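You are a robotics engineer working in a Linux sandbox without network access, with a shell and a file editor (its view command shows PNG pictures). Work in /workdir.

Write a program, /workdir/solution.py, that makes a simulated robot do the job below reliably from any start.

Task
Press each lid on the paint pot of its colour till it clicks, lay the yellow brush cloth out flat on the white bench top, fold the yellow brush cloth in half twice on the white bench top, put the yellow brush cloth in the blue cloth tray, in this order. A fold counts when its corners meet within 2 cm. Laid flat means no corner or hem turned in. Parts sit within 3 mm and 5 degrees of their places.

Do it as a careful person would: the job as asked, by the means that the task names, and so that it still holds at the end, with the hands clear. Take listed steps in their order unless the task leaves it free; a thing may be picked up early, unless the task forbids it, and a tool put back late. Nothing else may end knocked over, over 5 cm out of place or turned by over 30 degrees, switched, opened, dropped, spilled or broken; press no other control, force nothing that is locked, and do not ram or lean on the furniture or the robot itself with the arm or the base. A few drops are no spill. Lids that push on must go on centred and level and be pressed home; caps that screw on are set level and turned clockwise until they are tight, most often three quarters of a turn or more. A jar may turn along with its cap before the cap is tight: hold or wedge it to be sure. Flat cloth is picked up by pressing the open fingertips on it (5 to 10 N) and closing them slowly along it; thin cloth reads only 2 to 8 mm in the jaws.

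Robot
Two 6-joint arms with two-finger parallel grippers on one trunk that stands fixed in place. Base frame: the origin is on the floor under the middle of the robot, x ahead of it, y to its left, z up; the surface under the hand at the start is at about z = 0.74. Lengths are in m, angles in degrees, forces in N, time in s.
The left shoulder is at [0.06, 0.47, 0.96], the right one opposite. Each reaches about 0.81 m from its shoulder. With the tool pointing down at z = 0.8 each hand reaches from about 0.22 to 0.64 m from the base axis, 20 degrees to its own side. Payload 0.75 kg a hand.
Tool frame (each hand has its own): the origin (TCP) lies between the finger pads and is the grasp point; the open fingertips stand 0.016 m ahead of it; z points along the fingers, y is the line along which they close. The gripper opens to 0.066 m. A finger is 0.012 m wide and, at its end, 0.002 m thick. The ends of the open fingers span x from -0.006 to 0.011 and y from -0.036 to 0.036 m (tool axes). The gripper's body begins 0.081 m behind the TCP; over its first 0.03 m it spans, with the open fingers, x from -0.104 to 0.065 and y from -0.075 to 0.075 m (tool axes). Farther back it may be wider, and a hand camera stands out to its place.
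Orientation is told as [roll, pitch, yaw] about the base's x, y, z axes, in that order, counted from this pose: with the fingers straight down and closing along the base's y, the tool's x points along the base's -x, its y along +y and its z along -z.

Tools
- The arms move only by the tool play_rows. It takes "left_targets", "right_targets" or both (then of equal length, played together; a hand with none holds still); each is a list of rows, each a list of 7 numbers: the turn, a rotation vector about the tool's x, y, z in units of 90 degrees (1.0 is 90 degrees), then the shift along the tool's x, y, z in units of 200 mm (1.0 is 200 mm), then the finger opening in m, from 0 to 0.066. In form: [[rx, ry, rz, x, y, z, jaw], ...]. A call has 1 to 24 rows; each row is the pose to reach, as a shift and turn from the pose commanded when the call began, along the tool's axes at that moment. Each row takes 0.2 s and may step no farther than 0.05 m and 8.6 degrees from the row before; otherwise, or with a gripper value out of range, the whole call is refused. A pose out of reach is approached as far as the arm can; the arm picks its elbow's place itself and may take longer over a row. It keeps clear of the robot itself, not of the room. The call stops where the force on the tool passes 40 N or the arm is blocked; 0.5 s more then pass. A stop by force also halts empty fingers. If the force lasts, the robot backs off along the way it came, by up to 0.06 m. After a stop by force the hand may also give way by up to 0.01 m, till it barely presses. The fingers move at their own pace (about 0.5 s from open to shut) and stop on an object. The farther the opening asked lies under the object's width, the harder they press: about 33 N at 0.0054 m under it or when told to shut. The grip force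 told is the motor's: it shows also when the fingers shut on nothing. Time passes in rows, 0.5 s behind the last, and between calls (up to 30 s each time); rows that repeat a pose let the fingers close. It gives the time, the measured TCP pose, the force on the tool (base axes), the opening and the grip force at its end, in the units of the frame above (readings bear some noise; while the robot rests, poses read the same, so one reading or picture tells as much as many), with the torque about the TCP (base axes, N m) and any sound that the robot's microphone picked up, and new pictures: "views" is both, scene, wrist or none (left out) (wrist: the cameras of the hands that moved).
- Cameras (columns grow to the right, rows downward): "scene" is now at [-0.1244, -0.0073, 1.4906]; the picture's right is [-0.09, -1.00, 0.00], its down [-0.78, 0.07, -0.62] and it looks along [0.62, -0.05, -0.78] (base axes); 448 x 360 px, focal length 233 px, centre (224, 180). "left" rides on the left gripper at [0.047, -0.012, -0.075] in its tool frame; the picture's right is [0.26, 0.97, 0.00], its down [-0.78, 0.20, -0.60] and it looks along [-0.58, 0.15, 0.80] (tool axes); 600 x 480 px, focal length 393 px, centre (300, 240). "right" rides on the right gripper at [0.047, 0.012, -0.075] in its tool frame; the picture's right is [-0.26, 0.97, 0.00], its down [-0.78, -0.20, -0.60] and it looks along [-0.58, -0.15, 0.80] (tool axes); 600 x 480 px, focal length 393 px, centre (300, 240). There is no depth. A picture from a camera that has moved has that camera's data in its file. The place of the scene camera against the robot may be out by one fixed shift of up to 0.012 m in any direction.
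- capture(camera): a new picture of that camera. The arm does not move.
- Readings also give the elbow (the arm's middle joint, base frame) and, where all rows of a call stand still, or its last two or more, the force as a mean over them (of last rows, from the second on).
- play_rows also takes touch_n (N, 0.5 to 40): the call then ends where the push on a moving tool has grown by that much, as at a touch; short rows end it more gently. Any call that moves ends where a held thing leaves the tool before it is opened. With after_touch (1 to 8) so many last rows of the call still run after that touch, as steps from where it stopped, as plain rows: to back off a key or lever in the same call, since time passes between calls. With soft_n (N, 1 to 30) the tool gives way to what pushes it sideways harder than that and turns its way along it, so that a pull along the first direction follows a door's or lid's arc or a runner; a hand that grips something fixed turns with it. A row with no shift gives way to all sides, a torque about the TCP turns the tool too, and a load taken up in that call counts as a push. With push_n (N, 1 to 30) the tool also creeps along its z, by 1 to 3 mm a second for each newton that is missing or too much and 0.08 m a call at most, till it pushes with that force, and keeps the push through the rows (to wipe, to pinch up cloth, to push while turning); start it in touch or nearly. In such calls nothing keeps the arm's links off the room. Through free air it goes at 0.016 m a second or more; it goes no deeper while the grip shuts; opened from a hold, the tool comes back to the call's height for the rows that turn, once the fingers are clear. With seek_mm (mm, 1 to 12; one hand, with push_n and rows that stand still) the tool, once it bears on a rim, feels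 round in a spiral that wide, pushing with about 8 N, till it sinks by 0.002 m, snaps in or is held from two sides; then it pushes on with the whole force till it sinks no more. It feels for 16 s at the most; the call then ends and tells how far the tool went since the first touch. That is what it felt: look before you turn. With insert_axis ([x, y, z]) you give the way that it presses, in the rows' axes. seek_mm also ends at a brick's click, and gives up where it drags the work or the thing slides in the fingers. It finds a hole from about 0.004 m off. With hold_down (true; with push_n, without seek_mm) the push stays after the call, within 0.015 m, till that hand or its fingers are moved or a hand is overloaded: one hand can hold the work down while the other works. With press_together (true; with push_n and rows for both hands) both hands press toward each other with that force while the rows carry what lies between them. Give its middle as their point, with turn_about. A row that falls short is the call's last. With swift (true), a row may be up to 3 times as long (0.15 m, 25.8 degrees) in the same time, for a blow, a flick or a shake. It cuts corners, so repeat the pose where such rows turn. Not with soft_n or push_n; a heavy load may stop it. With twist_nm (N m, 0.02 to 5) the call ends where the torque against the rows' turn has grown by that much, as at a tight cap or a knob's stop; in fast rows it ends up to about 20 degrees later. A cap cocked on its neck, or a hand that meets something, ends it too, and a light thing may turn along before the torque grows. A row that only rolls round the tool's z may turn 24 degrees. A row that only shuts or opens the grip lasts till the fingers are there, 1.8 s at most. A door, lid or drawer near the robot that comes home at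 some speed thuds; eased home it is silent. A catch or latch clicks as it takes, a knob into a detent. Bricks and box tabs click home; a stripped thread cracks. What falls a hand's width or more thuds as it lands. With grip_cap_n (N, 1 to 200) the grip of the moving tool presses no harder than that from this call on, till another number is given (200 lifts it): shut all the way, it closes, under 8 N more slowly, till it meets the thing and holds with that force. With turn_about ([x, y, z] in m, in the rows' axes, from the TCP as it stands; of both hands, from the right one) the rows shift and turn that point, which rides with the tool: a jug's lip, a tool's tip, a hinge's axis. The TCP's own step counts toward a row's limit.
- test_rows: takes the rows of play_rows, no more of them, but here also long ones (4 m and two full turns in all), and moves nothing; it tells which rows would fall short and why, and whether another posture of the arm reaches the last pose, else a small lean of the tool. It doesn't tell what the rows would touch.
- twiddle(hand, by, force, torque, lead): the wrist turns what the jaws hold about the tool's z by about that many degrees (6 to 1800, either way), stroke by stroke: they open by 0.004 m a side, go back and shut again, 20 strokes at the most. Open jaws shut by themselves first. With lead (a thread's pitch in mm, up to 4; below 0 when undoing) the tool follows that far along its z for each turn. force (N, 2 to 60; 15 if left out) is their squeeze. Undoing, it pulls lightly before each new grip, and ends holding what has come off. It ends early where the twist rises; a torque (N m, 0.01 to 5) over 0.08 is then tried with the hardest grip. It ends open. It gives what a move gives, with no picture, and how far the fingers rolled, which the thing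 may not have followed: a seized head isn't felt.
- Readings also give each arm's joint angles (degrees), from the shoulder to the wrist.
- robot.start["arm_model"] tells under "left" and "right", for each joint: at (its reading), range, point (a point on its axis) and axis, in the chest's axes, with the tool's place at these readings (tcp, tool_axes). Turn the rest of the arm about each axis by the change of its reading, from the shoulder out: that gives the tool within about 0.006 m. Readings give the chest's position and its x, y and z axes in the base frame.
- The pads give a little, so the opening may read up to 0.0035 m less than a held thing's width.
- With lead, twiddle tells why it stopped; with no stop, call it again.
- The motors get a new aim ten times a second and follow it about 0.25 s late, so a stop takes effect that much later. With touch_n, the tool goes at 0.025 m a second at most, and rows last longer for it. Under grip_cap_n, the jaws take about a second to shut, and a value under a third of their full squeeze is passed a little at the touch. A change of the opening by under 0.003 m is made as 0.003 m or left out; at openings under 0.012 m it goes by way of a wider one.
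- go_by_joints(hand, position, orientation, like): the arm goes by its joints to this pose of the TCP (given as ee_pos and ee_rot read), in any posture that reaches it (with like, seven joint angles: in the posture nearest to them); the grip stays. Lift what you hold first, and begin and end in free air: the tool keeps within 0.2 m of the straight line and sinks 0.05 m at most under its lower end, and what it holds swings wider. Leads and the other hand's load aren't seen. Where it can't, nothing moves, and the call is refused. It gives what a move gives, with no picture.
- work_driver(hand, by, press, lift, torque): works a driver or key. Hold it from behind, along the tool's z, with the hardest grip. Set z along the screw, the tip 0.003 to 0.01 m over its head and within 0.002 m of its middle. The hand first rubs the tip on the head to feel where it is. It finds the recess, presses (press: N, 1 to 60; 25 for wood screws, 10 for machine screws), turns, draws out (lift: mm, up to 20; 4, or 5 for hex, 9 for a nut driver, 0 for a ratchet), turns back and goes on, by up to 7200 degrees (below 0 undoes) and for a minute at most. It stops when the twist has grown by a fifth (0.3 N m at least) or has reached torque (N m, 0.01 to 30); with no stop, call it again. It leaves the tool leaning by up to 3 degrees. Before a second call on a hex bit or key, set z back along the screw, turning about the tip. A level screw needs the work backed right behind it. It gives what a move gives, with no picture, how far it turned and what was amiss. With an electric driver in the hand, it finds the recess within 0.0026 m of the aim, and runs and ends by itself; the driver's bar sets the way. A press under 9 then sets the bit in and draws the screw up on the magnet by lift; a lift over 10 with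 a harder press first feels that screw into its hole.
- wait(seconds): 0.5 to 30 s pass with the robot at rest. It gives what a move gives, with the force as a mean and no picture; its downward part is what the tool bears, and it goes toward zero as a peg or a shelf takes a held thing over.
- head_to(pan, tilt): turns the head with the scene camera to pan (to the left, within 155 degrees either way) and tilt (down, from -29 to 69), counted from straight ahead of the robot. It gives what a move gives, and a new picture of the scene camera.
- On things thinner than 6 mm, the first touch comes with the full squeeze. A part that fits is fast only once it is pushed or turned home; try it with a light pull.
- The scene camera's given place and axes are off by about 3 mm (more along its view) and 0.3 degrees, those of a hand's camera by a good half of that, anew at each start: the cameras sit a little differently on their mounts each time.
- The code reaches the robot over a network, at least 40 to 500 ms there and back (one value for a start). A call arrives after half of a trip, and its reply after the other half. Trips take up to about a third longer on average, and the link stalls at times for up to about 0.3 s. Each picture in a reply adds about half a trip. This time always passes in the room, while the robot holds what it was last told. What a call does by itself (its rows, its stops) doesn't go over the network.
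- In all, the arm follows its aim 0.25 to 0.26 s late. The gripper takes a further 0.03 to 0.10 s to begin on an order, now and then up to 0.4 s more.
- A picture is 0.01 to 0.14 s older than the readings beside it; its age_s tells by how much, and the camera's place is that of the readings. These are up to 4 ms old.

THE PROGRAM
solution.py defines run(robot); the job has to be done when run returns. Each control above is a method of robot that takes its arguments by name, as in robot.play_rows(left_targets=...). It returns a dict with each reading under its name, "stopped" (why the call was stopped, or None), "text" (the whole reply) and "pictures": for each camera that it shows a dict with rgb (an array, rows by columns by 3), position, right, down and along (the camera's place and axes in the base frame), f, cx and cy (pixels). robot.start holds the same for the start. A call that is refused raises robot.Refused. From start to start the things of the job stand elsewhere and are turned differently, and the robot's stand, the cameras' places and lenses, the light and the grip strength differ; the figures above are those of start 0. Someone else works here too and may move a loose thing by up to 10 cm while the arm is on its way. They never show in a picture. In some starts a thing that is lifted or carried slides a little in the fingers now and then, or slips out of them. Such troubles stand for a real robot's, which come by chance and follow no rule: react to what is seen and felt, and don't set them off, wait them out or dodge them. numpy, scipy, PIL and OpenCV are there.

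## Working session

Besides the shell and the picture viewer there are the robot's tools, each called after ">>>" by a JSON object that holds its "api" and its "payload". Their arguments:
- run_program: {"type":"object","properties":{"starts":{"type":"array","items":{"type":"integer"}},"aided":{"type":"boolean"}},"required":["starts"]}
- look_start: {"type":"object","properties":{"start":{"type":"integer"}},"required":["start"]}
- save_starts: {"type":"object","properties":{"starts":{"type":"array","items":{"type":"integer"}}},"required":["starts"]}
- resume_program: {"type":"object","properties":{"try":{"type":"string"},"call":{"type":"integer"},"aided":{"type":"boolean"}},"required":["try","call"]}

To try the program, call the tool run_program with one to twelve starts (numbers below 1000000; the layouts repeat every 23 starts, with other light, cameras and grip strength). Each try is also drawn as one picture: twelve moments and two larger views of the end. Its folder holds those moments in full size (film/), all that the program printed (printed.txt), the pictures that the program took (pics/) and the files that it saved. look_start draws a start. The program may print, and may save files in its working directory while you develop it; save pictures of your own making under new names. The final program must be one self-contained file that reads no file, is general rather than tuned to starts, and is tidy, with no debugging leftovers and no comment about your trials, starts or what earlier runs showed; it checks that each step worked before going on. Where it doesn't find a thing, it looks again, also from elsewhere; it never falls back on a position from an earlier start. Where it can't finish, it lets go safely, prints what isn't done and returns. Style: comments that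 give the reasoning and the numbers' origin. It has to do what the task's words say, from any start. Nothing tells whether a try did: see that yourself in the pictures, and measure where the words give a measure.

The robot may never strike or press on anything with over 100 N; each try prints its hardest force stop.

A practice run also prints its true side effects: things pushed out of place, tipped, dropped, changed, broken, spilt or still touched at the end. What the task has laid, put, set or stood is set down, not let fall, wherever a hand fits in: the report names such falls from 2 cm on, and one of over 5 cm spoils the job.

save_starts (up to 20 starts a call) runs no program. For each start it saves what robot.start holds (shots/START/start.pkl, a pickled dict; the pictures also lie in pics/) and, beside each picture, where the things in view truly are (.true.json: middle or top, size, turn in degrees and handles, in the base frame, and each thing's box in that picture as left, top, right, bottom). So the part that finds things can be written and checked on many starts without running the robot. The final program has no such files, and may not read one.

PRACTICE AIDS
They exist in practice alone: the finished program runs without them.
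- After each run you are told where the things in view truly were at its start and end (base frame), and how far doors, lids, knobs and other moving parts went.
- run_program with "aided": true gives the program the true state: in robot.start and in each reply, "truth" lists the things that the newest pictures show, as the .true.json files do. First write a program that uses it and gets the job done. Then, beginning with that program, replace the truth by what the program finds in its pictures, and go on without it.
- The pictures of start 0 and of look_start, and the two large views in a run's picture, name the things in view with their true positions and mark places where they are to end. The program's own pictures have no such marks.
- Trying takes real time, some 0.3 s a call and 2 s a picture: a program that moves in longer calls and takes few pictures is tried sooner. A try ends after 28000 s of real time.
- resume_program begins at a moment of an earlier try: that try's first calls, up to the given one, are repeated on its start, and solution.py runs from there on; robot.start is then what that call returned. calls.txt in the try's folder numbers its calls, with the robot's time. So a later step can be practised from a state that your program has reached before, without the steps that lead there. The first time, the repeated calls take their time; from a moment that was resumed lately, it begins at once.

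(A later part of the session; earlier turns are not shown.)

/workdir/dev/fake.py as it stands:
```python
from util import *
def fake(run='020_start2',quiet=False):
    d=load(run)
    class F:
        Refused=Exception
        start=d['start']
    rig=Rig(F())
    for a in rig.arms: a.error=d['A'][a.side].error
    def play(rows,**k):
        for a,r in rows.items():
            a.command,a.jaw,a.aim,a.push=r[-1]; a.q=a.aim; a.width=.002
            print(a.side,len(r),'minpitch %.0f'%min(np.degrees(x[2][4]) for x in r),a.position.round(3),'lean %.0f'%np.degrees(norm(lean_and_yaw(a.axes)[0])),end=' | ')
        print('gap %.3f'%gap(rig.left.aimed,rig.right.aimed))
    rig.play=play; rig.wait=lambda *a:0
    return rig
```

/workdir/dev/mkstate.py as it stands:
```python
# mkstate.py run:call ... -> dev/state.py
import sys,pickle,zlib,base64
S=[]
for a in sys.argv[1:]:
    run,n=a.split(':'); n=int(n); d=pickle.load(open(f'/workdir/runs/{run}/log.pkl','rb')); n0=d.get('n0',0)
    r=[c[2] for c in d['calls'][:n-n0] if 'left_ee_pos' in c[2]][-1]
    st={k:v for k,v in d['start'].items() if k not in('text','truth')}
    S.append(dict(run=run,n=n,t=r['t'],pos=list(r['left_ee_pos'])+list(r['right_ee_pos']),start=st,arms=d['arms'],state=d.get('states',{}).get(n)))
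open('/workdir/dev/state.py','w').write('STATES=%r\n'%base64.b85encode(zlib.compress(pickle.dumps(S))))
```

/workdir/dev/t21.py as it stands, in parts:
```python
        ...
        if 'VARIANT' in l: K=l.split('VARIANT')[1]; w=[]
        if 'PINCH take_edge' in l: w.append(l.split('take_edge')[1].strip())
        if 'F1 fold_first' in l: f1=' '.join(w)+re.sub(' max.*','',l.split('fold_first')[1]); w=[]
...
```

```bash
cd /workdir; cat src/55_hold.py src/57_room.py
```

```text
# ---------------------------------------------------------------- handling cloth

OVER_ALL = 0.83   # fingertips at this height clear the pots and the heaped cloth


def facing(arm, point, lean=0.0, aside=0.0):
    """Tool axes with fingers and camera turned outward, toward `point`."""
    way = arm.outward(point) + aside
    return tool_axes(way, lean, way)


def side_on(arm, inward):
    """Closing along x, so that the jaws lie in the plane of a cloth that hangs between the hands,
    with the fingers leaning toward the other hand."""
    return tool_axes(-90 * arm.sign, inward, -90 * arm.sign)


def on_bench(point, axes):
    """Fingertip position at which the lowest edge of the leaning fingertips touches `point`."""
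    edge = np.interp(-axes[2, 0], [-0.1, 0.1], [-0.006, 0.011])
    return at_height(point, BENCH_Z + 0.001) - edge * axes[:, 0]


def grips(arm, point, yaws, leans=(0, 5, 10, -10, 15, -15, 20, -20, 25, 30, 35, 40, 45)):
    """The poses for pinching at `point`, the most upright first. The hand leans only about
    its closing line, so that both fingertips touch."""
    for lean, yaw in itertools.product(leans, yaws):
        axes = tool_axes(yaw, lean, yaw)
        if arm.can(on_bench(point, axes), axes):
            yield on_bench(point, axes), axes


def first(poses):
    for pose in poses:
        return pose
    raise Setback("the cloth is out of reach")


def grip_along(arm, point, closing, **options):
    """The pose that closes along this direction at `point`, with the camera looking outward."""
    outward = arm.outward(point)
    yaw = outward + wrap(bearing(closing) + 90 - outward, 180)
    return first(pose for off in (0, 6, -6, 12, -12, 20, -20) for pose in grips(arm, point, [yaw + off], **options))


def holding(arm, least=0.00015):
    """Shut on nothing the jaws read 0, on a mere edge some tenths of a mm, on a layer 1 to 2 mm."""
    return arm.jaw == 0 and arm.width > least


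def still_held(*arms):
    if not all(map(holding, arms)):
        raise Setback("the cloth isn't in the fingers")


def hover(rig, holds, jaw):
    """Bring the fingertips just over the poses {arm: (position, axes)}."""
    rig.move({arm: [Way(at_height(arm.aimed[0], max(arm.aimed[0][2], OVER_ALL))),
                    Way(at_height(position, OVER_ALL), axes, jaw), Way(position + 0.02 * UP)]
              for arm, (position, axes) in holds.items()})
    rig.settle(*holds, within=0.0015)


def pinch(rig, holds, force=7.0, opening=OPEN, toward=None):
    """Press the open fingertips on the cloth and shut them slowly, pressing 2 N harder as the cloth
    gathers. It is too stiff to buckle over less than about 5 cm, so the jaws open wide. With `toward`
    ({arm: direction}) the hands follow their jaws, so that the finger on that side stands still."""
    hover(rig, holds, opening)
    rig.move({arm: [Way(position), Way(push=-force * UP)] for arm, (position, _) in holds.items()}, speed=0.04)
    slide = {arm: opening / 2 * unit(at_height(axes[:, 1], 0)) * np.sign(axes[:, 1] @ toward[arm]) if toward else 0
             for arm, (_, axes) in holds.items()}
    count = int(round(opening / 0.006))
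    # The arm follows its aim one row later than the jaws do.
    rig.move({arm: [Way(position + min(1, (k + 1) / count) * slide[arm], jaw=opening * (1 - k / count),
                        push=-(force + 2 * k / count) * UP) for k in range(count + 1)]
              for arm, (position, _) in holds.items()})
    rig.move({arm: [Way(push=0 * UP), Way(position + slide[arm] + 0.015 * UP)]
              for arm, (position, _) in holds.items()}, speed=0.05)


def stroke(arm, room, choices):
    """Poses along the first of these strokes (from, to) that a hand can make. It leans only where
    it must, for a leaning hand's camera comes as low as the pots."""
    for start, end in choices:
        paths = [[next(grips(arm, point, [yaw]), None) for point in np.linspace(start, end, 4)]
                 for yaw in arm.outward((start + end) / 2) + np.array([0, 30, -30, 60, -60])]
        paths = [path for path in paths if all(path)]
        if paths and (room is None or room.is_clear(np.linspace(start, end, 12), 0.03)):
            return min(paths, key=lambda path: max(axes[2, 2] for _, axes in path))
    raise Setback("the cloth is out of reach")


def drag(rig, strokes, force=5.0, jaw=0.004):
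    """Slide the cloth, with all its layers, under fingertips, which grip it better than the bench does."""
    hover(rig, {arm: path[0] for arm, path in strokes.items()}, jaw)
    rig.move({arm: [Way(path[0][0]), Way(push=-force * UP), *(Way(*pose) for pose in path[1:]),
                    Way(push=0 * UP), Way(path[-1][0] + 0.02 * UP)] for arm, path in strokes.items()}, speed=0.06)


def abreast(rig, apart, inward=15.0):
    """A stance: for each hand its place from the middle between them, and its axes."""
    return {arm: (arm.sign * apart / 2 * LEFT, side_on(arm, inward)) for arm in rig.arms}


def turned(stance, rotation):
    return {arm: (rotation @ offset, rotation @ axes) for arm, (offset, axes) in stance.items()}


def lead(rig, *stations, **options):
    """Lead the hands through stations of (middle, stance)."""
    rig.move({arm: [Way(np.array(middle) + stance[arm][0], stance[arm][1]) for middle, stance in stations]
              for arm in stations[0][1]}, **options)


def lay(rig, stance, start, end, length, level=BENCH_Z):
    """Lower a cloth that hangs by `length`, so that it lands at `start` and trails behind the hands.
    Their path bulges (a superellipse of power 1.4), which draws the part that has landed taut."""
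    start, end = at_height(start, level), at_height(end, level)
    path = [(start + (end - start) * max(1 - share ** 1.4, 0) ** (1 / 1.4) + share * length * UP, stance)
            for share in (1 + 0.03 / length, 1, 0.95, 0.85, 0.7, 0.5, 0.3, 0.16)]
    lead(rig, path[0])
    rig.wait(1)
    still_held(*stance)
    lead(rig, *path[1:], speed=0.12)


def lift_off(rig, *arms, jaw=0.03):
    """Open, and draw the fingers back along their own length."""
    rig.move({arm: [Way(jaw=jaw), Way(arm.aimed[0] - 0.05 * arm.aimed[1][:, 2])] for arm in arms}, speed=0.1)
    rig.move({arm: [Way(at_height(arm.aimed[0], max(arm.aimed[0][2], 0.88)), jaw=OPEN)] for arm in arms})


def put_down(rig, lane):
    """Lay whatever the hands hold in the lane, and take them away."""
    holders = [arm for arm in rig.arms if holding(arm)]
    with suppress(Setback):
        if len(holders) == 2:
            stance = abreast(rig, 0.2, 20)
            lead(rig, ([0.4, lane, 1.05], stance), ([0.48, lane, 0.8], stance))
        elif holders:
            arm = holders[0]
            park(rig, rig.other(arm))
            # Its tail lands first and stays clear of the heap, to be picked up by again.
            rig.rise(arm, 1.0)
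            rig.swing(arm, [0.33, lane, 1.23], facing(arm, [0.33, lane]))
            rig.go(arm, [0.52, lane + 0.02 * arm.sign, 0.79], facing(arm, [0.52, lane], 10))
    with suppress(Setback):
        rig.open(*rig.arms)
    for arm in rig.arms * 2:   # one may be in the other's way at first
        with suppress(Setback):
            park(rig, arm)


def look_at_cloth(rig, lane):
    """Each hand's fingers hide a part that the other sees; the scene camera fills in the rest."""
    rig.move({arm: [Way(at_height(arm.aimed[0], max(arm.aimed[0][2], 0.9)), jaw=OPEN)] for arm in rig.arms})
    for arm in sorted(rig.arms, key=lambda arm: -arm.sign * (arm.aimed[0][1] - lane)):
        rig.swing(arm, [0.38, lane + arm.sign * 0.3, 1.04], side_on(arm, -10))
    rig.wait()
    pictures = [rig.look(arm) for arm in rig.arms]
    return Outline(joint_plan(pictures, rig.look()), pictures)


# ---------------------------------------------------------------- room on the bench
# The cloth is spread in a lane between the board and the tray that is hardly wider than itself.
# What stands in that lane is slid aside, and put back at the end.

PITCH, STRIP_END = 0.06, 0.03   # from pot to pot, and from an end pot's middle to the strip's end
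BOARD_LEVEL, BOARD_LENGTH = 0.749, 0.26
TRAY_FLOOR, TRAY_RIM, TRAY_SIZE = 0.744, 0.764, np.array([0.23, 0.29])


def uncover_pots(rig):
    """Find lids and pots, after dragging the heaped cloth off the strip if it lies on it.
    Returns them, and the pictures."""
    for drags_left in (3, 2, 1, 0):
        pictures = survey(rig)
        lids, pots = lids_and_pots(pictures)
        with suppress(Setback):
            outline = look_at_cloth(rig, -0.05)
            # A pot that doesn't show may be under the cloth, next to one that does.
            reach = 0.028 + PITCH * (len(pots) < len(COLOURS))
            if drags_left and any(norm((outline.points - pot.top)[:, :2]).min() < reach for pot in pots.values()):
                drag(rig, {rig.right: stroke(rig.right, None, [(outline.widest(), outline.widest() - 0.07 * LEFT)])})
                park(rig, rig.right)
                continue
        park(rig, rig.right)
        return lids, pots, pictures


def board_edge(rig, pictures):
    """The y of the board's right edge; if no board shows from anywhere, none is in the way."""
    for aside in (-0.06, 0.04, None):
        board = box_in(pictures, is_wood, BOARD_LEVEL, (-0.1, 0.55))
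        if aside is None or board is not None and abs(np.ptp(board[:, 1]) - BOARD_LENGTH) < 0.04:
            return np.inf if board is None else board[:, 1].min()
        pictures = pictures + survey(rig, aside)
        park(rig, rig.left)


class Tray:
    """The tray: its middle, the bearing of its long sides (yaw), and where it stood at first."""

    def __init__(self, rig):
        if not self.look(rig):
            raise Setback("the tray isn't seen")
        self.home = self.middle, self.yaw

    def look(self, rig):
        """Measure it with the right hand's camera, from two sides or more. Returns whether all of it shows."""
        arm, self.pictures, within = rig.right, [], (-0.8, 0.1)
        for hand in rig.arms:
            park(rig, hand)
        corners = box_in([rig.look()], is_blue, TRAY_RIM, within)
        for yaws in ((0, -90), (-45, 45), (60, -20)):
            middle = at_height(arm.aimed[0] + 0.12 * AHEAD if corners is None else corners.mean(0), 1.04)
            # The camera looks past the fingers at what lies 0.2 m ahead of them.
            self.pictures += look_from(rig, arm, [(np.maximum(middle - 0.19 * heading(yaw), [0.23, -1, 0]),
                                                   tool_axes(yaw, -10, yaw)) for yaw in yaws])
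            corners = box_in(self.pictures, is_blue, TRAY_RIM, within)
            if has_size(corners, TRAY_SIZE, 0.03):
                self.middle = corners.mean(0)
                self.yaw = wrap(bearing(max(np.diff(corners[:3], axis=0), key=norm)) + 30, 180) - 30
                return True
        return False

    def inside(self, points):
        """How far points lie inside the rim; below 0 outside."""
        offsets = (points - self.middle) @ np.array([heading(self.yaw + 90), heading(self.yaw)]).T
        return (TRAY_SIZE / 2 - abs(offsets)).min(-1)

    def slide(self, rig, middle, yaw):
        """Lead it by a short wall. It is turned well to the right of the lane, and clear of the bench's edge."""
        def hold(middle, yaw):
            return Way(at_height(middle + TRAY_SIZE[1] / 2 * heading(yaw), TRAY_FLOOR + 0.008), tool_axes(yaw + 90))

        def out_of_lane(middle):
            return [np.array([x, min(middle[1], -0.4), 0]) for x in (middle[0], max(middle[0], 0.41))]
        arm, start = rig.right, hold(self.middle, self.yaw)
        rig.travel(arm, start.position, start.axes, OVER_ALL, 0.04)
        rig.go(arm, jaw=0.0, speed=0.05)
        if holding(arm):
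            ways = []
            if abs(yaw - self.yaw) > 10:
                out, back = out_of_lane(self.middle), out_of_lane(middle)
                ways = [hold(out[0], self.yaw), *map(hold, np.linspace(out[1], back[1], 9), np.linspace(self.yaw, yaw, 9)),
                        hold(back[0], yaw)]
            rig.move({arm: ways + [hold(middle, yaw)]}, speed=0.1)
            self.middle, self.yaw = at_height(middle, BENCH_Z), yaw
        rig.go(arm, jaw=0.03)
        rig.rise(arm, OVER_ALL)

    def bring_to(self, rig, middle, yaw):
        """Where cloth hides it afterwards, it is taken to be where the hand has left it."""
        for slides_left in (3, 2, 1, 0):
            if norm((middle - self.middle)[:2]) < 0.016 and abs(yaw - self.yaw) < 6:
                return
            if slides_left:
                self.slide(rig, middle, yaw)
                self.look(rig)
        raise Setback("the tray couldn't be moved")


class Room:
    """The lane, and what has been moved to make it."""

    def __init__(self, pots, board):
        self.pots, self.board = pots, board
        self.strip_shift = np.zeros(3)
        self.tray = None

    @property
    def strip_end(self):
        return min(pot.top[1] for pot in self.pots.values()) - STRIP_END

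    @property
    def left(self):
        return min(self.board, self.strip_end)

    @property
    def lane(self):
        """The y of its middle. It leaves 3 cm beside the cloth, whose left edge the right hand has to reach."""
        return min(self.left - SHORT / 2 - 0.03, -0.085)

    def is_clear(self, points, margin=0.015):
        """Whether fingertips along these points stay off the strip and the tray's rim."""
        off_pots = all(norm((points - pot.top)[:, :2]).min() > 0.045 for pot in self.pots.values())
        return off_pots and abs(self.tray.inside(points)).min() > margin

    def slide_strip(self, rig, shift):
        """Lead it by a lid near its middle; lifting by 1 mm spares the board the arm's weight."""
        arm = rig.left
        colour, pot = sorted(self.pots.items(), key=lambda item: item[1].top[1])[-2]
        park(rig, rig.right)
        for _ in range(3):
            lid = measure_lid(rig, arm, colour, Round(LID, pot.top + LID_SINK * pot.axis, pot.axis))
            if lid and grip_lid(rig, arm, lid, np.eye(3), -90, self.pots.values(), 0.001) is not None:
                break
        else:
            raise Setback("the strip of pots couldn't be moved")
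        start = arm.position
        rig.shift(arm, shift, speed=0.05)
        moved = at_height(arm.position - start, 0) * holds_lid(arm)
        let_go(rig, arm)
        park(rig, arm)
        self.strip_shift += moved
        for pot in self.pots.values():
            pot.top = pot.top + moved

    def clear(self, rig):
        if self.board - 0.2 < self.strip_end < self.board - 0.02:
            # Along itself till it ends with the board, and 1 cm in from the board's far edge.
            self.slide_strip(rig, (self.board + 0.005 - self.strip_end) * LEFT - 0.01 * AHEAD)
        if self.tray is None:
            self.tray = Tray(rig)
        else:
            self.tray.look(rig)
        middle, yaw = self.tray.home
        left_end = middle[1] + abs(heading(yaw)[:2]) @ TRAY_SIZE / 2
        self.tray.bring_to(rig, middle - max(left_end - (self.lane - SHORT / 2 - 0.075), 0) * LEFT, yaw)

    def restore(self, rig):
        """Slide the tray back, and the strip if it has come 3 cm or more off its place."""
        if self.tray:
            self.tray.bring_to(rig, *self.tray.home)
        if norm(self.strip_shift) > 0.03:   # 1 cm short, for it may have been about to tip off the board
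            self.slide_strip(rig, 0.01 * unit(self.strip_shift) - self.strip_shift)
```

```bash
cd /workdir; cat dev/xe.py dev/xf.py dev/x28.py dev/xu.py; cat dev/proxy.py
```

```text
def cloth(): return PX.truth['yellow brush cloth']
def own(): return np.array(cloth()['own_corners'])
def dists():
    o=own(); return (1000*np.array([norm(o[i]-o[j]) for i,j in((0,1),(1,2),(2,3),(3,0),(0,2),(1,3))])).round()
def tstate():
    try: return ['open',cloth()['lies_open'],'d',dists(),'top',cloth()['top_z']]
    except KeyError: return []
def peek(t,hands=()):
    old=PX.__dict__.get('tag',''); PX.tag=t
    for a in hands: RIG[0].look(a)
    RIG[0].look(); PX.tag=old
def trect(t):
    c=np.array(t.get('centre',t.get('top'))); return np.array([c+i*heading(t['yaw'])*t['size'][0]/2+j*heading(t['yaw']+90)*t['size'][1]/2 for i,j in((1,1),(1,-1),(-1,-1),(-1,1))])
_lac=look_at_cloth
def look_at_cloth(rig,lane):
    old=PX.__dict__.get('tag',''); fr=traceback.extract_stack()[-2]; PX.tag=fr.name+':'+PX.__dict__.get('did',''); o=_lac(rig,lane)
    say('OUT',PX.tag,'share %.2f'%o.share,(o.size*1000).round(),'yaw %.0f'%o.yaw,'gaps '+' '.join('%.0f'%(o.gap(*k)*1000) for k in o.meetings),*(['seams',o.seams()] if re.search('fold|dock|put_in',fr.name) else []),'FLAT' if o.is_flat() else '',*tstate()); PX.tag=old; PX.did=''; return o
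_pinch=pinch
def pinch(rig,holds,*a,**k):
    who=traceback.extract_stack()[-2].name
    _pinch(rig,holds,*a,**k); say('PINCH',who,[round(a.width*1000,1) for a in holds])
_init_s=Setback.__init__
def _sb(s,*a):
    _init_s(s,*a); st=[f.name for f in traceback.extract_stack()[:-1] if f.name not in('g','run','main','<module>','call')]
    say('SETBACK',*a,'<'.join(st[::-1][:5]))
Setback.__init__=_sb
def did(names):
    for name in names.split():
        def wrapf(f,name=name):
            def g(*a,**k):
                r=f(*a,**k); PX.did=name; return r
            return g
        globals()[name]=wrapf(globals()[name])
did('lay_out draw_back put_down')
_tt=take_tail
def take_tail(rig,holder,*a):
    PX.tag='tail'; r=_tt(rig,holder,*a); PX.tag=''; arm=rig.other(holder)
    try: d=[norm(own()-h.position).min() for h in(holder,)]
    except KeyError: d=''
    PX.tag='taken'; rig.look(arm); PX.tag=''
    say('TAIL',arm.side,a[0],'%.3f'%r,'w %.1f %.1f'%(holder.width*1000,arm.width*1000)); return r
_lay=lay
def lay(rig,stance,start,end,length,*a):
    say('LAY w',[round(a.width*1000,1) for a in stance]); return _lay(rig,stance,start,end,length,*a)
_tray=Tray.look
def _tray2(s,rig):
    old=PX.__dict__.get('tag',''); PX.tag='tray'; r=_tray(s,rig); PX.tag=old; t=PX.truth.get('cloth tray')
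    say('TRAY',r,*([s.middle[:2],'yaw %.0f'%s.yaw] if r else []),len(s.pictures),*(['true',t['top'][:2],wrap(t['yaw']-90+30,180)-30] if t else []),*tstate()); return r
Tray.look=_tray2
_slide=Tray.slide
def _slide2(s,rig,m,yaw):
    say('SLIDE from',s.middle[:2],'%.0f'%s.yaw,'to',m[:2],'%.0f'%yaw); _slide(s,rig,m,yaw)
Tray.slide=_slide2
trace('lay_flaps')
def truth_room(rig):
    rig.look(); st=PX.truth['paint pot strip']
    pots={c:Round(POT,np.array(st['centre'])+[0,0,.017]+k*.0595*heading(st['yaw'])) for c,k in zip(COLOURS,(-1.5,-.5,.5,1.5))}
    return Room(pots,trect(PX.truth['paint pot board'])[:,1].min())

_go=Rig.go
def _go2(s,arm,*a,**k):
    if traceback.extract_stack()[-2].name=='take_tail' and k.get('jaw')==0.0: PX.tag='lowered'; s.look(arm)
    _go(s,arm,*a,**k)
Rig.go=_go2
TRAYS={0: [0.457, -0.447], 1: [0.461, -0.383], 2: [0.418, -0.507], 3: [0.431, -0.383], 4: [0.448, -0.339], 5: [0.449, -0.436], 6: [0.447, -0.472], 7: [0.453, -0.508], 8: [0.435, -0.346], 9: [0.421, -0.414], 10: [0.432, -0.369], 11: [0.461, -0.425], 12: [0.441, -0.393], 13: [0.452, -0.467], 14: [0.419, -0.444], 15: [0.428, -0.404], 16: [0.439, -0.505], 17: [0.418, -0.404], 18: [0.451, -0.487], 19: [0.448, -0.418], 20: [0.447, -0.302], 21: [0.454, -0.452], 22: [0.421, -0.439]}

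def layout(): return min(TRAYS,key=lambda s:norm(np.array(TRAYS[s])-PX.truth['cloth tray']['top'][:2]))
F={}
def mm(v): return (np.asarray(v)*1000).round().astype(int)
def note(t,hands=(),look=True):
    """corner offsets in the cloth's own frame (toward the open end, toward its first left), mm; layers bottom to top"""
    if look: peek(t,hands)
    o=own()[F['I']]; z=mm(o[:,2]-BENCH_Z); R=turn(np.radians(F['rot'])*UP)
    if F['stage']==1:
        F['err']=max(norm(o[1]-o[0]),norm(o[2]-o[3])); F['flat']=max(norm((o[1]-o[0])[:2]),norm((o[2]-o[3])[:2]))
        say('F1',t,'L',mm((o[1]-o[0])@R)[:2],'R',mm((o[2]-o[3])@R)[:2],'z',z,'max %.0f/%.0f'%(F['flat']*1000,F['err']*1000),'base %.0f'%(norm(o[0]-o[3])*1000),'open',cloth()['lies_open'],'top',cloth()['top_z'])
    else:
        F['err']=norm(o[:,None]-o).max(); F['flat']=norm((o[:,None]-o)[...,:2]).max()
        say('F2',t,*[mm((o[k]-o[0])@R)[:2] for k in(1,2,3)],'z',z,'max %.0f/%.0f'%(F['flat']*1000,F['err']*1000),'at',mm(o[0][:2]),'open',cloth()['lies_open'],'top',cloth()['top_z'])
def begin_folds():
    o=own(); c=o-o.mean(0)
    F['I']=[int(np.argmax(c@[e,s,0])) for e,s in((1,1),(-1,1),(-1,-1),(1,-1))]; F['stage']=1; F['rot']=0   # bottom L, top L, top R, bottom R
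_te=take_edge
def take_edge(rig,edges,*a,**k):
    o0=own(); pin=_te(rig,edges,*a,**k); peek('pinched',edges); o=own()[F['I']]
    for arm,(p,w) in edges.items():
        near=norm(o-arm.position)<.1
        say('EDGE',arm.side,'pin %.3f'%pin,'from tip (in,aside,up)',*[mm((c-arm.position)@np.array([w,np.cross(UP,w),UP]).T) for c in o[near]])
    say('   moved',*[mm(v)[:2] for v in (own()-o0)[F['I']]]); return pin
_fc=far_corners
def far_corners(rig,lane):
    PX.tag='ahead'; c=_fc(rig,lane); rig.look(); PX.tag=''; o=own()[F['I']]
    say('AHEAD',*[mm(v[:2]) for v in c.values()],'true',*[mm(v[:2]) for v in o[[0,3]]]); return c
_ro=roll_out
def roll_out(rig,places,way,layers):
    note('held',places); say('   tips',*[mm(a.position-BENCH_Z*UP) for a in places]); _ro(rig,places,way,layers)
def follow(name,rot=None,stage=None):
    f=globals()[name]
    def g(rig,outline,*a):
        if name=='fold_first': begin_folds()
        if stage: F['stage']=stage
        PX.did=name; o=f(rig,outline,*a)
        if rot is not None: F['rot']=rot+o.yaw
        note(name,look=False); return o
    globals()[name]=g
follow('fold_first',0); follow('turn_half_fold',-90); follow('fold_second',None,2); follow('dock_tray',-90); follow('put_in_tray',-90)
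trace('')
_pu=pick_up
def pick_up(rig,outline,room,n):
    a=_pu(rig,outline,room,n); say('PICK',n,'share %.2f'%outline.share,'w %.1f'%(a.width*1000)); return a
_hw=hanging_width
def hanging_width(rig,lane):
    PX.tag='hanging'; w=_hw(rig,lane); PX.tag=''
    say('HUNG %.3f'%w,'apart %.3f'%norm(rig.left.position-rig.right.position),'w',[round(a.width*1000,1) for a in rig.arms],*tstate()); return w
_iron=iron
def iron(rig,places,way,layers):
    note('rolled'); _iron(rig,places,way,layers)
def passes(*a):
    try: check_fold(*a); say('CHECK ok')
    except Setback: pass
def main(robot):
    global K_INSET,STAGGER
    CAP[0]=2600
    rig=Rig(robot); quick_calibrate(rig); room=truth_room(rig); k=[0,1,2,5,6,9,11,12,14,15,16,22].index(layout()); cycle=0; layered=False
    for attempt in range(20):
        n=k+3*cycle
        K_INSET=(.02,.035)[n%2]; STAGGER=(.004,.009)[n//2%2]
        try:
            was,layered=layered,False
            room.clear(rig); o=spread(rig,room,attempt,was); layered=True
            cycle+=1; say('VARIANT',layout(),'K',K_INSET,'S',STAGGER)
            o=fold_first(rig,o,room.lane); passes(o,(LONG/2-.002,SHORT+.002),80)
            if F['flat']>.03: raise Setback('bad fold 1')
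            o=turn_half_fold(rig,o,room)
            o=fold_second(rig,o,room.lane); passes(o,(SHORT/2+.002,LONG/2),400)
            if F['flat']>.05: raise Setback('bad fold 2')
            o=bring_to_tray(rig,o,room); close_up(rig,room,'bench')
            try: put_in_tray(rig,o,room)
            finally: note('in tray'); close_up(rig,room,'tray')
        except Setback: pass
        except robot.Refused as e: say('REFUSED',e)
        put_down(rig,room.lane)
def close_up(rig,room,t):
    """the corner where the four meet, from the open side and from above"""
    arm=rig.right; k=at_height(own().mean(0),BENCH_Z); yaw=bearing(room.tray.rightward); PX.tag='close'+t
    try: look_from(rig,arm,[(k-.11*heading(yaw)+.1*UP-.03*heading(yaw+90),tool_axes(yaw)),(k-.02*heading(yaw)+.13*UP-.03*heading(yaw+90),tool_axes(yaw))])
    finally: PX.tag=''


# ==== development only
import pickle, time, builtins, traceback, os
class Proxy:
    def __init__(s,robot):
        s._r=robot; s.start=robot.start; s.Refused=robot.Refused; s.log=[('start',{},dict(robot.start))]; s.truth={}; s.t0=time.time(); s.n=0; s.states={}
        s._note(robot.start)
    def _note(s,r):
        s.t=r.get('t',getattr(s,'t',0))
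        for t in r.get('truth') or []: s.truth[t['name']]=t
    def __getattr__(s,name):
        def call(**kw):
            s.n+=1
            if time.time()-s.t0>CAP[0]: raise TimeUp()
            if RIG: s.states[s.n-1]={a.side:(a.aim,a.command,a.jaw,a.push) for a in RIG[0].arms}
            try: r=getattr(s._r,name)(**kw)
            except s.Refused: s.log.append((name,kw,{})); raise
            s._note(r); d=dict(r)
            if d.get('pictures'): d['pictures']={c:{k:v for k,v in p.items() if k!='rgb'} for c,p in d['pictures'].items()}
            s.log.append((name,kw,d))
            if 'left_ee_pos' in r:
                extra=[x for x in r['text'].split('\n') if not x.startswith(('left','right','t:','chest','head pan','stops so far'))]
                if extra: say('   >>',' | '.join(extra)[:200])
            return r
        return call
LOG=open('log.txt','w'); PX=None; PICS=[]; NOTES=[]
def fmt(a):
    if isinstance(a,np.ndarray): return np.array2string(a,precision=4,suppress_small=True,max_line_width=200).replace('\n','')
    if isinstance(a,(float,np.floating)): return '%.4g'%a
    if isinstance(a,(list,tuple)): return '['+', '.join(fmt(x) for x in a)+']'
    return str(a)
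def say(*a): print('[%d %.0f/%.0f]'%(PX.n,PX.t,time.time()-PX.t0),*map(fmt,a),file=LOG,flush=True)
_look=Rig.look
def _look2(s,arm=None):
    p=_look(s,arm); p.n=PX.n; p.truth={t['name']:t for t in PX.log[-1][2].get('truth') or []}; p.tag=getattr(PX,'__dict__').get('tag','')
    d={k:v for k,v in p.__dict__.items() if k in('focal','centre','told','position','axes','joints','width','tip','tool','n','truth','tag')}
    d['png']=cv2.imencode('.jpg',p.rgb,[1,96,cv2.IMWRITE_JPEG_SAMPLING_FACTOR,cv2.IMWRITE_JPEG_SAMPLING_FACTOR_444])[1]; d['side']=arm.side if arm else 'scene'; PICS.append(d); return p
Rig.look=_look2
def tag(t): PX.tag=t; say('##',t)
def dump():
    if RIG: PX.states[PX.n]={a.side:(a.aim,a.command,a.jaw,a.push) for a in RIG[0].arms}
    out=PICS
    st={k:v for k,v in PX.start.items() if k!='pictures'}
    pickle.dump(dict(pics=out,calls=PX.log[1:],states=PX.states,n0=PX.__dict__.get('n0',0),start=st,notes=NOTES,arms={a.side:(a.error,a.white,a.fingers) for a in RIG[0].arms} if RIG else None),open('log.pkl','wb'))
RIG=[]
_init=Rig.__init__
def _init2(s,r): _init(s,r); RIG.append(s)
Rig.__init__=_init2
JOB=run; CAP=[1e9]
class TimeUp(BaseException): pass
def run(robot):
    global PX
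    PX=Proxy(robot)
    try: main(PX)
    except TimeUp: say('TIME UP'); print('dev time cap')
    except Exception: say(traceback.format_exc()); print(traceback.format_exc().strip().split("\n")[-1][-90:])
    finally:
        import resource; say('end, MB',resource.getrusage(0).ru_maxrss//1024); dump()

def resumed(robot):
    """Rig for a resumed try; STATES comes from dev/mkstate.py. None when the try begins afresh."""
    if robot.start.get('t',1)==0: return None
    import base64,zlib
    r=robot._r.wait(seconds=.5); S=pickle.loads(zlib.decompress(base64.b85decode(STATES)))
    s=min(S,key=lambda s:abs(s['t']-r['t'])+1000*norm(np.array(s['pos'])-np.r_[r['left_ee_pos'],r['right_ee_pos']]))
    robot.start=s['start']; robot.n=s['n']+1; robot.n0=s['n']+1; rig=Rig(robot); rig.take(r); robot._note(r)
    for a in rig.arms:
        a.error,a.white,a.fingers=s['arms'][a.side]
        if s['state']: a.aim,a.command,a.jaw,a.push=s['state'][a.side]
        else: a.aim=a.q.copy(); rig.swing(a,a.position,a.axes)
    say('resumed',s['run'],s['n']); return rig
```

```bash
cd /workdir; cat dev/_t.py; grep -n "LAYER\b\|NEAR_EDGE =\|^LONG\|SHORT =" src/5*.py src/6*.py src/7*.py | head
```

```text
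from fake import *
rig=fake('023_start2')
def pose(arm,p,a,lean,flip):
    ax=turn(np.radians(90-a)*np.cross(AHEAD,UP))@tool_axes(-90*arm.sign*flip,lean,-90*arm.sign)
    return p-np.interp(-ax[2,0],[-.1,.1],[-.006,.011])*ax[:,0],ax
path=[(.50,.86,90),(.50,.86,70),(.5,.84,52),(.5,.742,52),(.525,.742,52),(.525,.742,58),(.49,.776,58),(.385,.776,62),(.32,.76,72),(.275,.754,82)]
R={}
for arm in rig.arms:
  for flip in (1,-1):
    for lean in (-20,-10,0,10,20,30,40):
        q=None; Q=[]; P=[]
        for s0,s1 in zip(path,path[1:]):
            for x,z,a in np.linspace(s0,s1,6):
                p,ax=pose(arm,np.array([x,-.07+arm.sign*.07,z]),a,lean,flip); q=arm.joints_for(p,ax,q); P.append((p,ax))
                if q is None: break
                Q.append(np.degrees(q))
            if q is None: break
        if q is None: print(arm.side,flip,lean,'fails at',x,z,a); continue
        Q=np.array(Q); R[arm.side,flip,lean]=P
        print(arm.side,flip,lean,'q4',Q[:,3].min().round(),Q[:,3].max().round(),'q5',Q[:,4].min().round(),'q6',Q[:,5].min().round(),Q[:,5].max().round(),'low %.3f'%min((balls(*p)[2:,2]-BALLS[2:,3]).min() for p in P),'front %.3f'%min((p+BODY@ax.T)[:,0].min() for p,ax in P))
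for l in R:
    if l[0]=='left': print(l,[(r[1:],round(min(gap(a,b) for a,b in zip(R[l],R[r]))*1000)) for r in R if r[0]=='right' and min(gap(a,b) for a,b in zip(R[l],R[r]))>.005])
src/52_outline.py:3:LONG, SHORT = 0.415, 0.294   # the cloth's sides, measured in pictures of it lying flat
src/52_outline.py:4:LAYER = 0.002                # what each layer adds to the height, by the jaws' readings
src/52_outline.py:68:            light = picture.from_above(np.log(picture.rgb[..., :2].mean(2) + 10), grid, CLOTH_LEVEL + 2 * LAYER)
src/52_outline.py:69:            cloth = picture.from_above(cloth_pixels(picture, 0.1)[0], grid, CLOTH_LEVEL + 2 * LAYER) > 0.99
src/60_unfold.py:26:    force, raised = 4.0, LAYER * min(1 / outline.share - 1, 3)
src/70_flat.py:6:NEAR_EDGE = 0.272   # where the cloth's near edge is laid
```

```bash
cd /workdir; cat dev/v17.py dev/sm dev/mkstate.py; ls runs | tail -30; grep -h "PINCH take_edge" runs/04[2-4]*/log.txt | awk '{$1="";$2="";print}' | tr '\n' ';' | sed 's/PINCH take_edge//g' | head -c 2500
```

```text
# zooms round the packet: v17.py COLS HALF CAMS run:tagregex ...
from util import *
import sys
ims=[];lab=[]; H=float(sys.argv[2])
for r in sys.argv[4:]:
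    r,tag=r.split(':',1); d=load(r)
    for p in d['pics']:
        t=p.truth.get('yellow brush cloth')
        if p.side[0] in sys.argv[3] and t and re.fullmatch(tag,p.tag):
            o=np.array(t['own_corners']); k=(o.mean(0)*.3+.7*np.array(t['centre'])) if H>.08 else o.mean(0); u,v=p.pixels(k); s=int(H*p.focal/norm(k-p.position))
            if not(0<u<600 and 0<v<480) or s>399: continue
            im=np.pad(p.rgb,((400,400),(400,400),(0,0)))[int(v)+400-s:int(v)+400+s,int(u)+400-s:int(u)+400+s]; z=480/(2*s); im=cv2.resize(im,(480,480),interpolation=cv2.INTER_CUBIC)
            for c in o: cv2.circle(im,tuple(((p.pixels(c)-[int(u)-s,int(v)-s])*z).astype(int).clip(-999,9999).tolist()),2,(0,0,255),-1)
            ims.append(im); lab.append('%s %d %s %s'%(r[-2:],p.n,p.tag[-12:],p.side[0]))
c=int(sys.argv[1]); sheet(ims,'a',c,1900//c,lab)
#!/bin/bash
# sm RUN starts... : short summaries
r=$1; shift; for s in "$@"; do echo "== $s"; grep -E "${RE:-OUT|etback|HUNG|Error}" /workdir/runs/${r}_start$s/log.txt | sed -E 's/\. / /g; s/\.\]/]/g; s/  +/ /g; s/^\[([0-9]+) ([0-9]+)\/[0-9]+\]/\1 \2s/; s/OUT //' | cut -c1-${N:-130}; done
# mkstate.py run:call ... -> dev/state.py
import sys,pickle,zlib,base64
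S=[]
for a in sys.argv[1:]:
    run,n=a.split(':'); n=int(n); d=pickle.load(open(f'/workdir/runs/{run}/log.pkl','rb')); n0=d.get('n0',0)
    r=[c[2] for c in d['calls'][:n-n0] if 'left_ee_pos' in c[2]][-1]
    st={k:v for k,v in d['start'].items() if k not in('text','truth')}
    S.append(dict(run=run,n=n,t=r['t'],pos=list(r['left_ee_pos'])+list(r['right_ee_pos']),start=st,arms=d['arms'],state=d.get('states',{}).get(n)))
open('/workdir/dev/state.py','w').write('STATES=%r\n'%base64.b85encode(zlib.compress(pickle.dumps(S))))
031_start16
031_start2
031_start22
031_start5
031_start6
031_start9
032_start0
033_start0
034_start0
035_start0
036_start0
037_start0
038_start0
039_start0
040_start0
041_start0
042_start0
042_start1
042_start11
042_start12
042_start14
042_start15
042_start16
042_start2
042_start22
042_start5
042_start6
042_start9
043_start0
044_start0
   [2.4, 2.2];   [8.9, 4.6];   [4.6];   [2.2, 2.2];   [4.3, 8.6];   [3];   [2, 2.4];   [4.8, 1.7];   [2.2, 2.8];   [4.5, 2.5];   [10.6];   [2.3, 2.1];   [9.9, 4.4];   [2.3, 2.3];   [9.1, 2.7];   [3.4];   [2.4, 2.4];   [11.6, 2.4];   [2.8];   [2.4, 2.4];   [3.2, 4.4];   [2];   [2.3, 2.3];   [12.9, 6.6];   [3];   [2.4, 2.2];   [9.2, 4.4];   [2.8];   [2.1, 2.2];   [5.6, 3.3];   [9.9];   [3, 2.2];
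```

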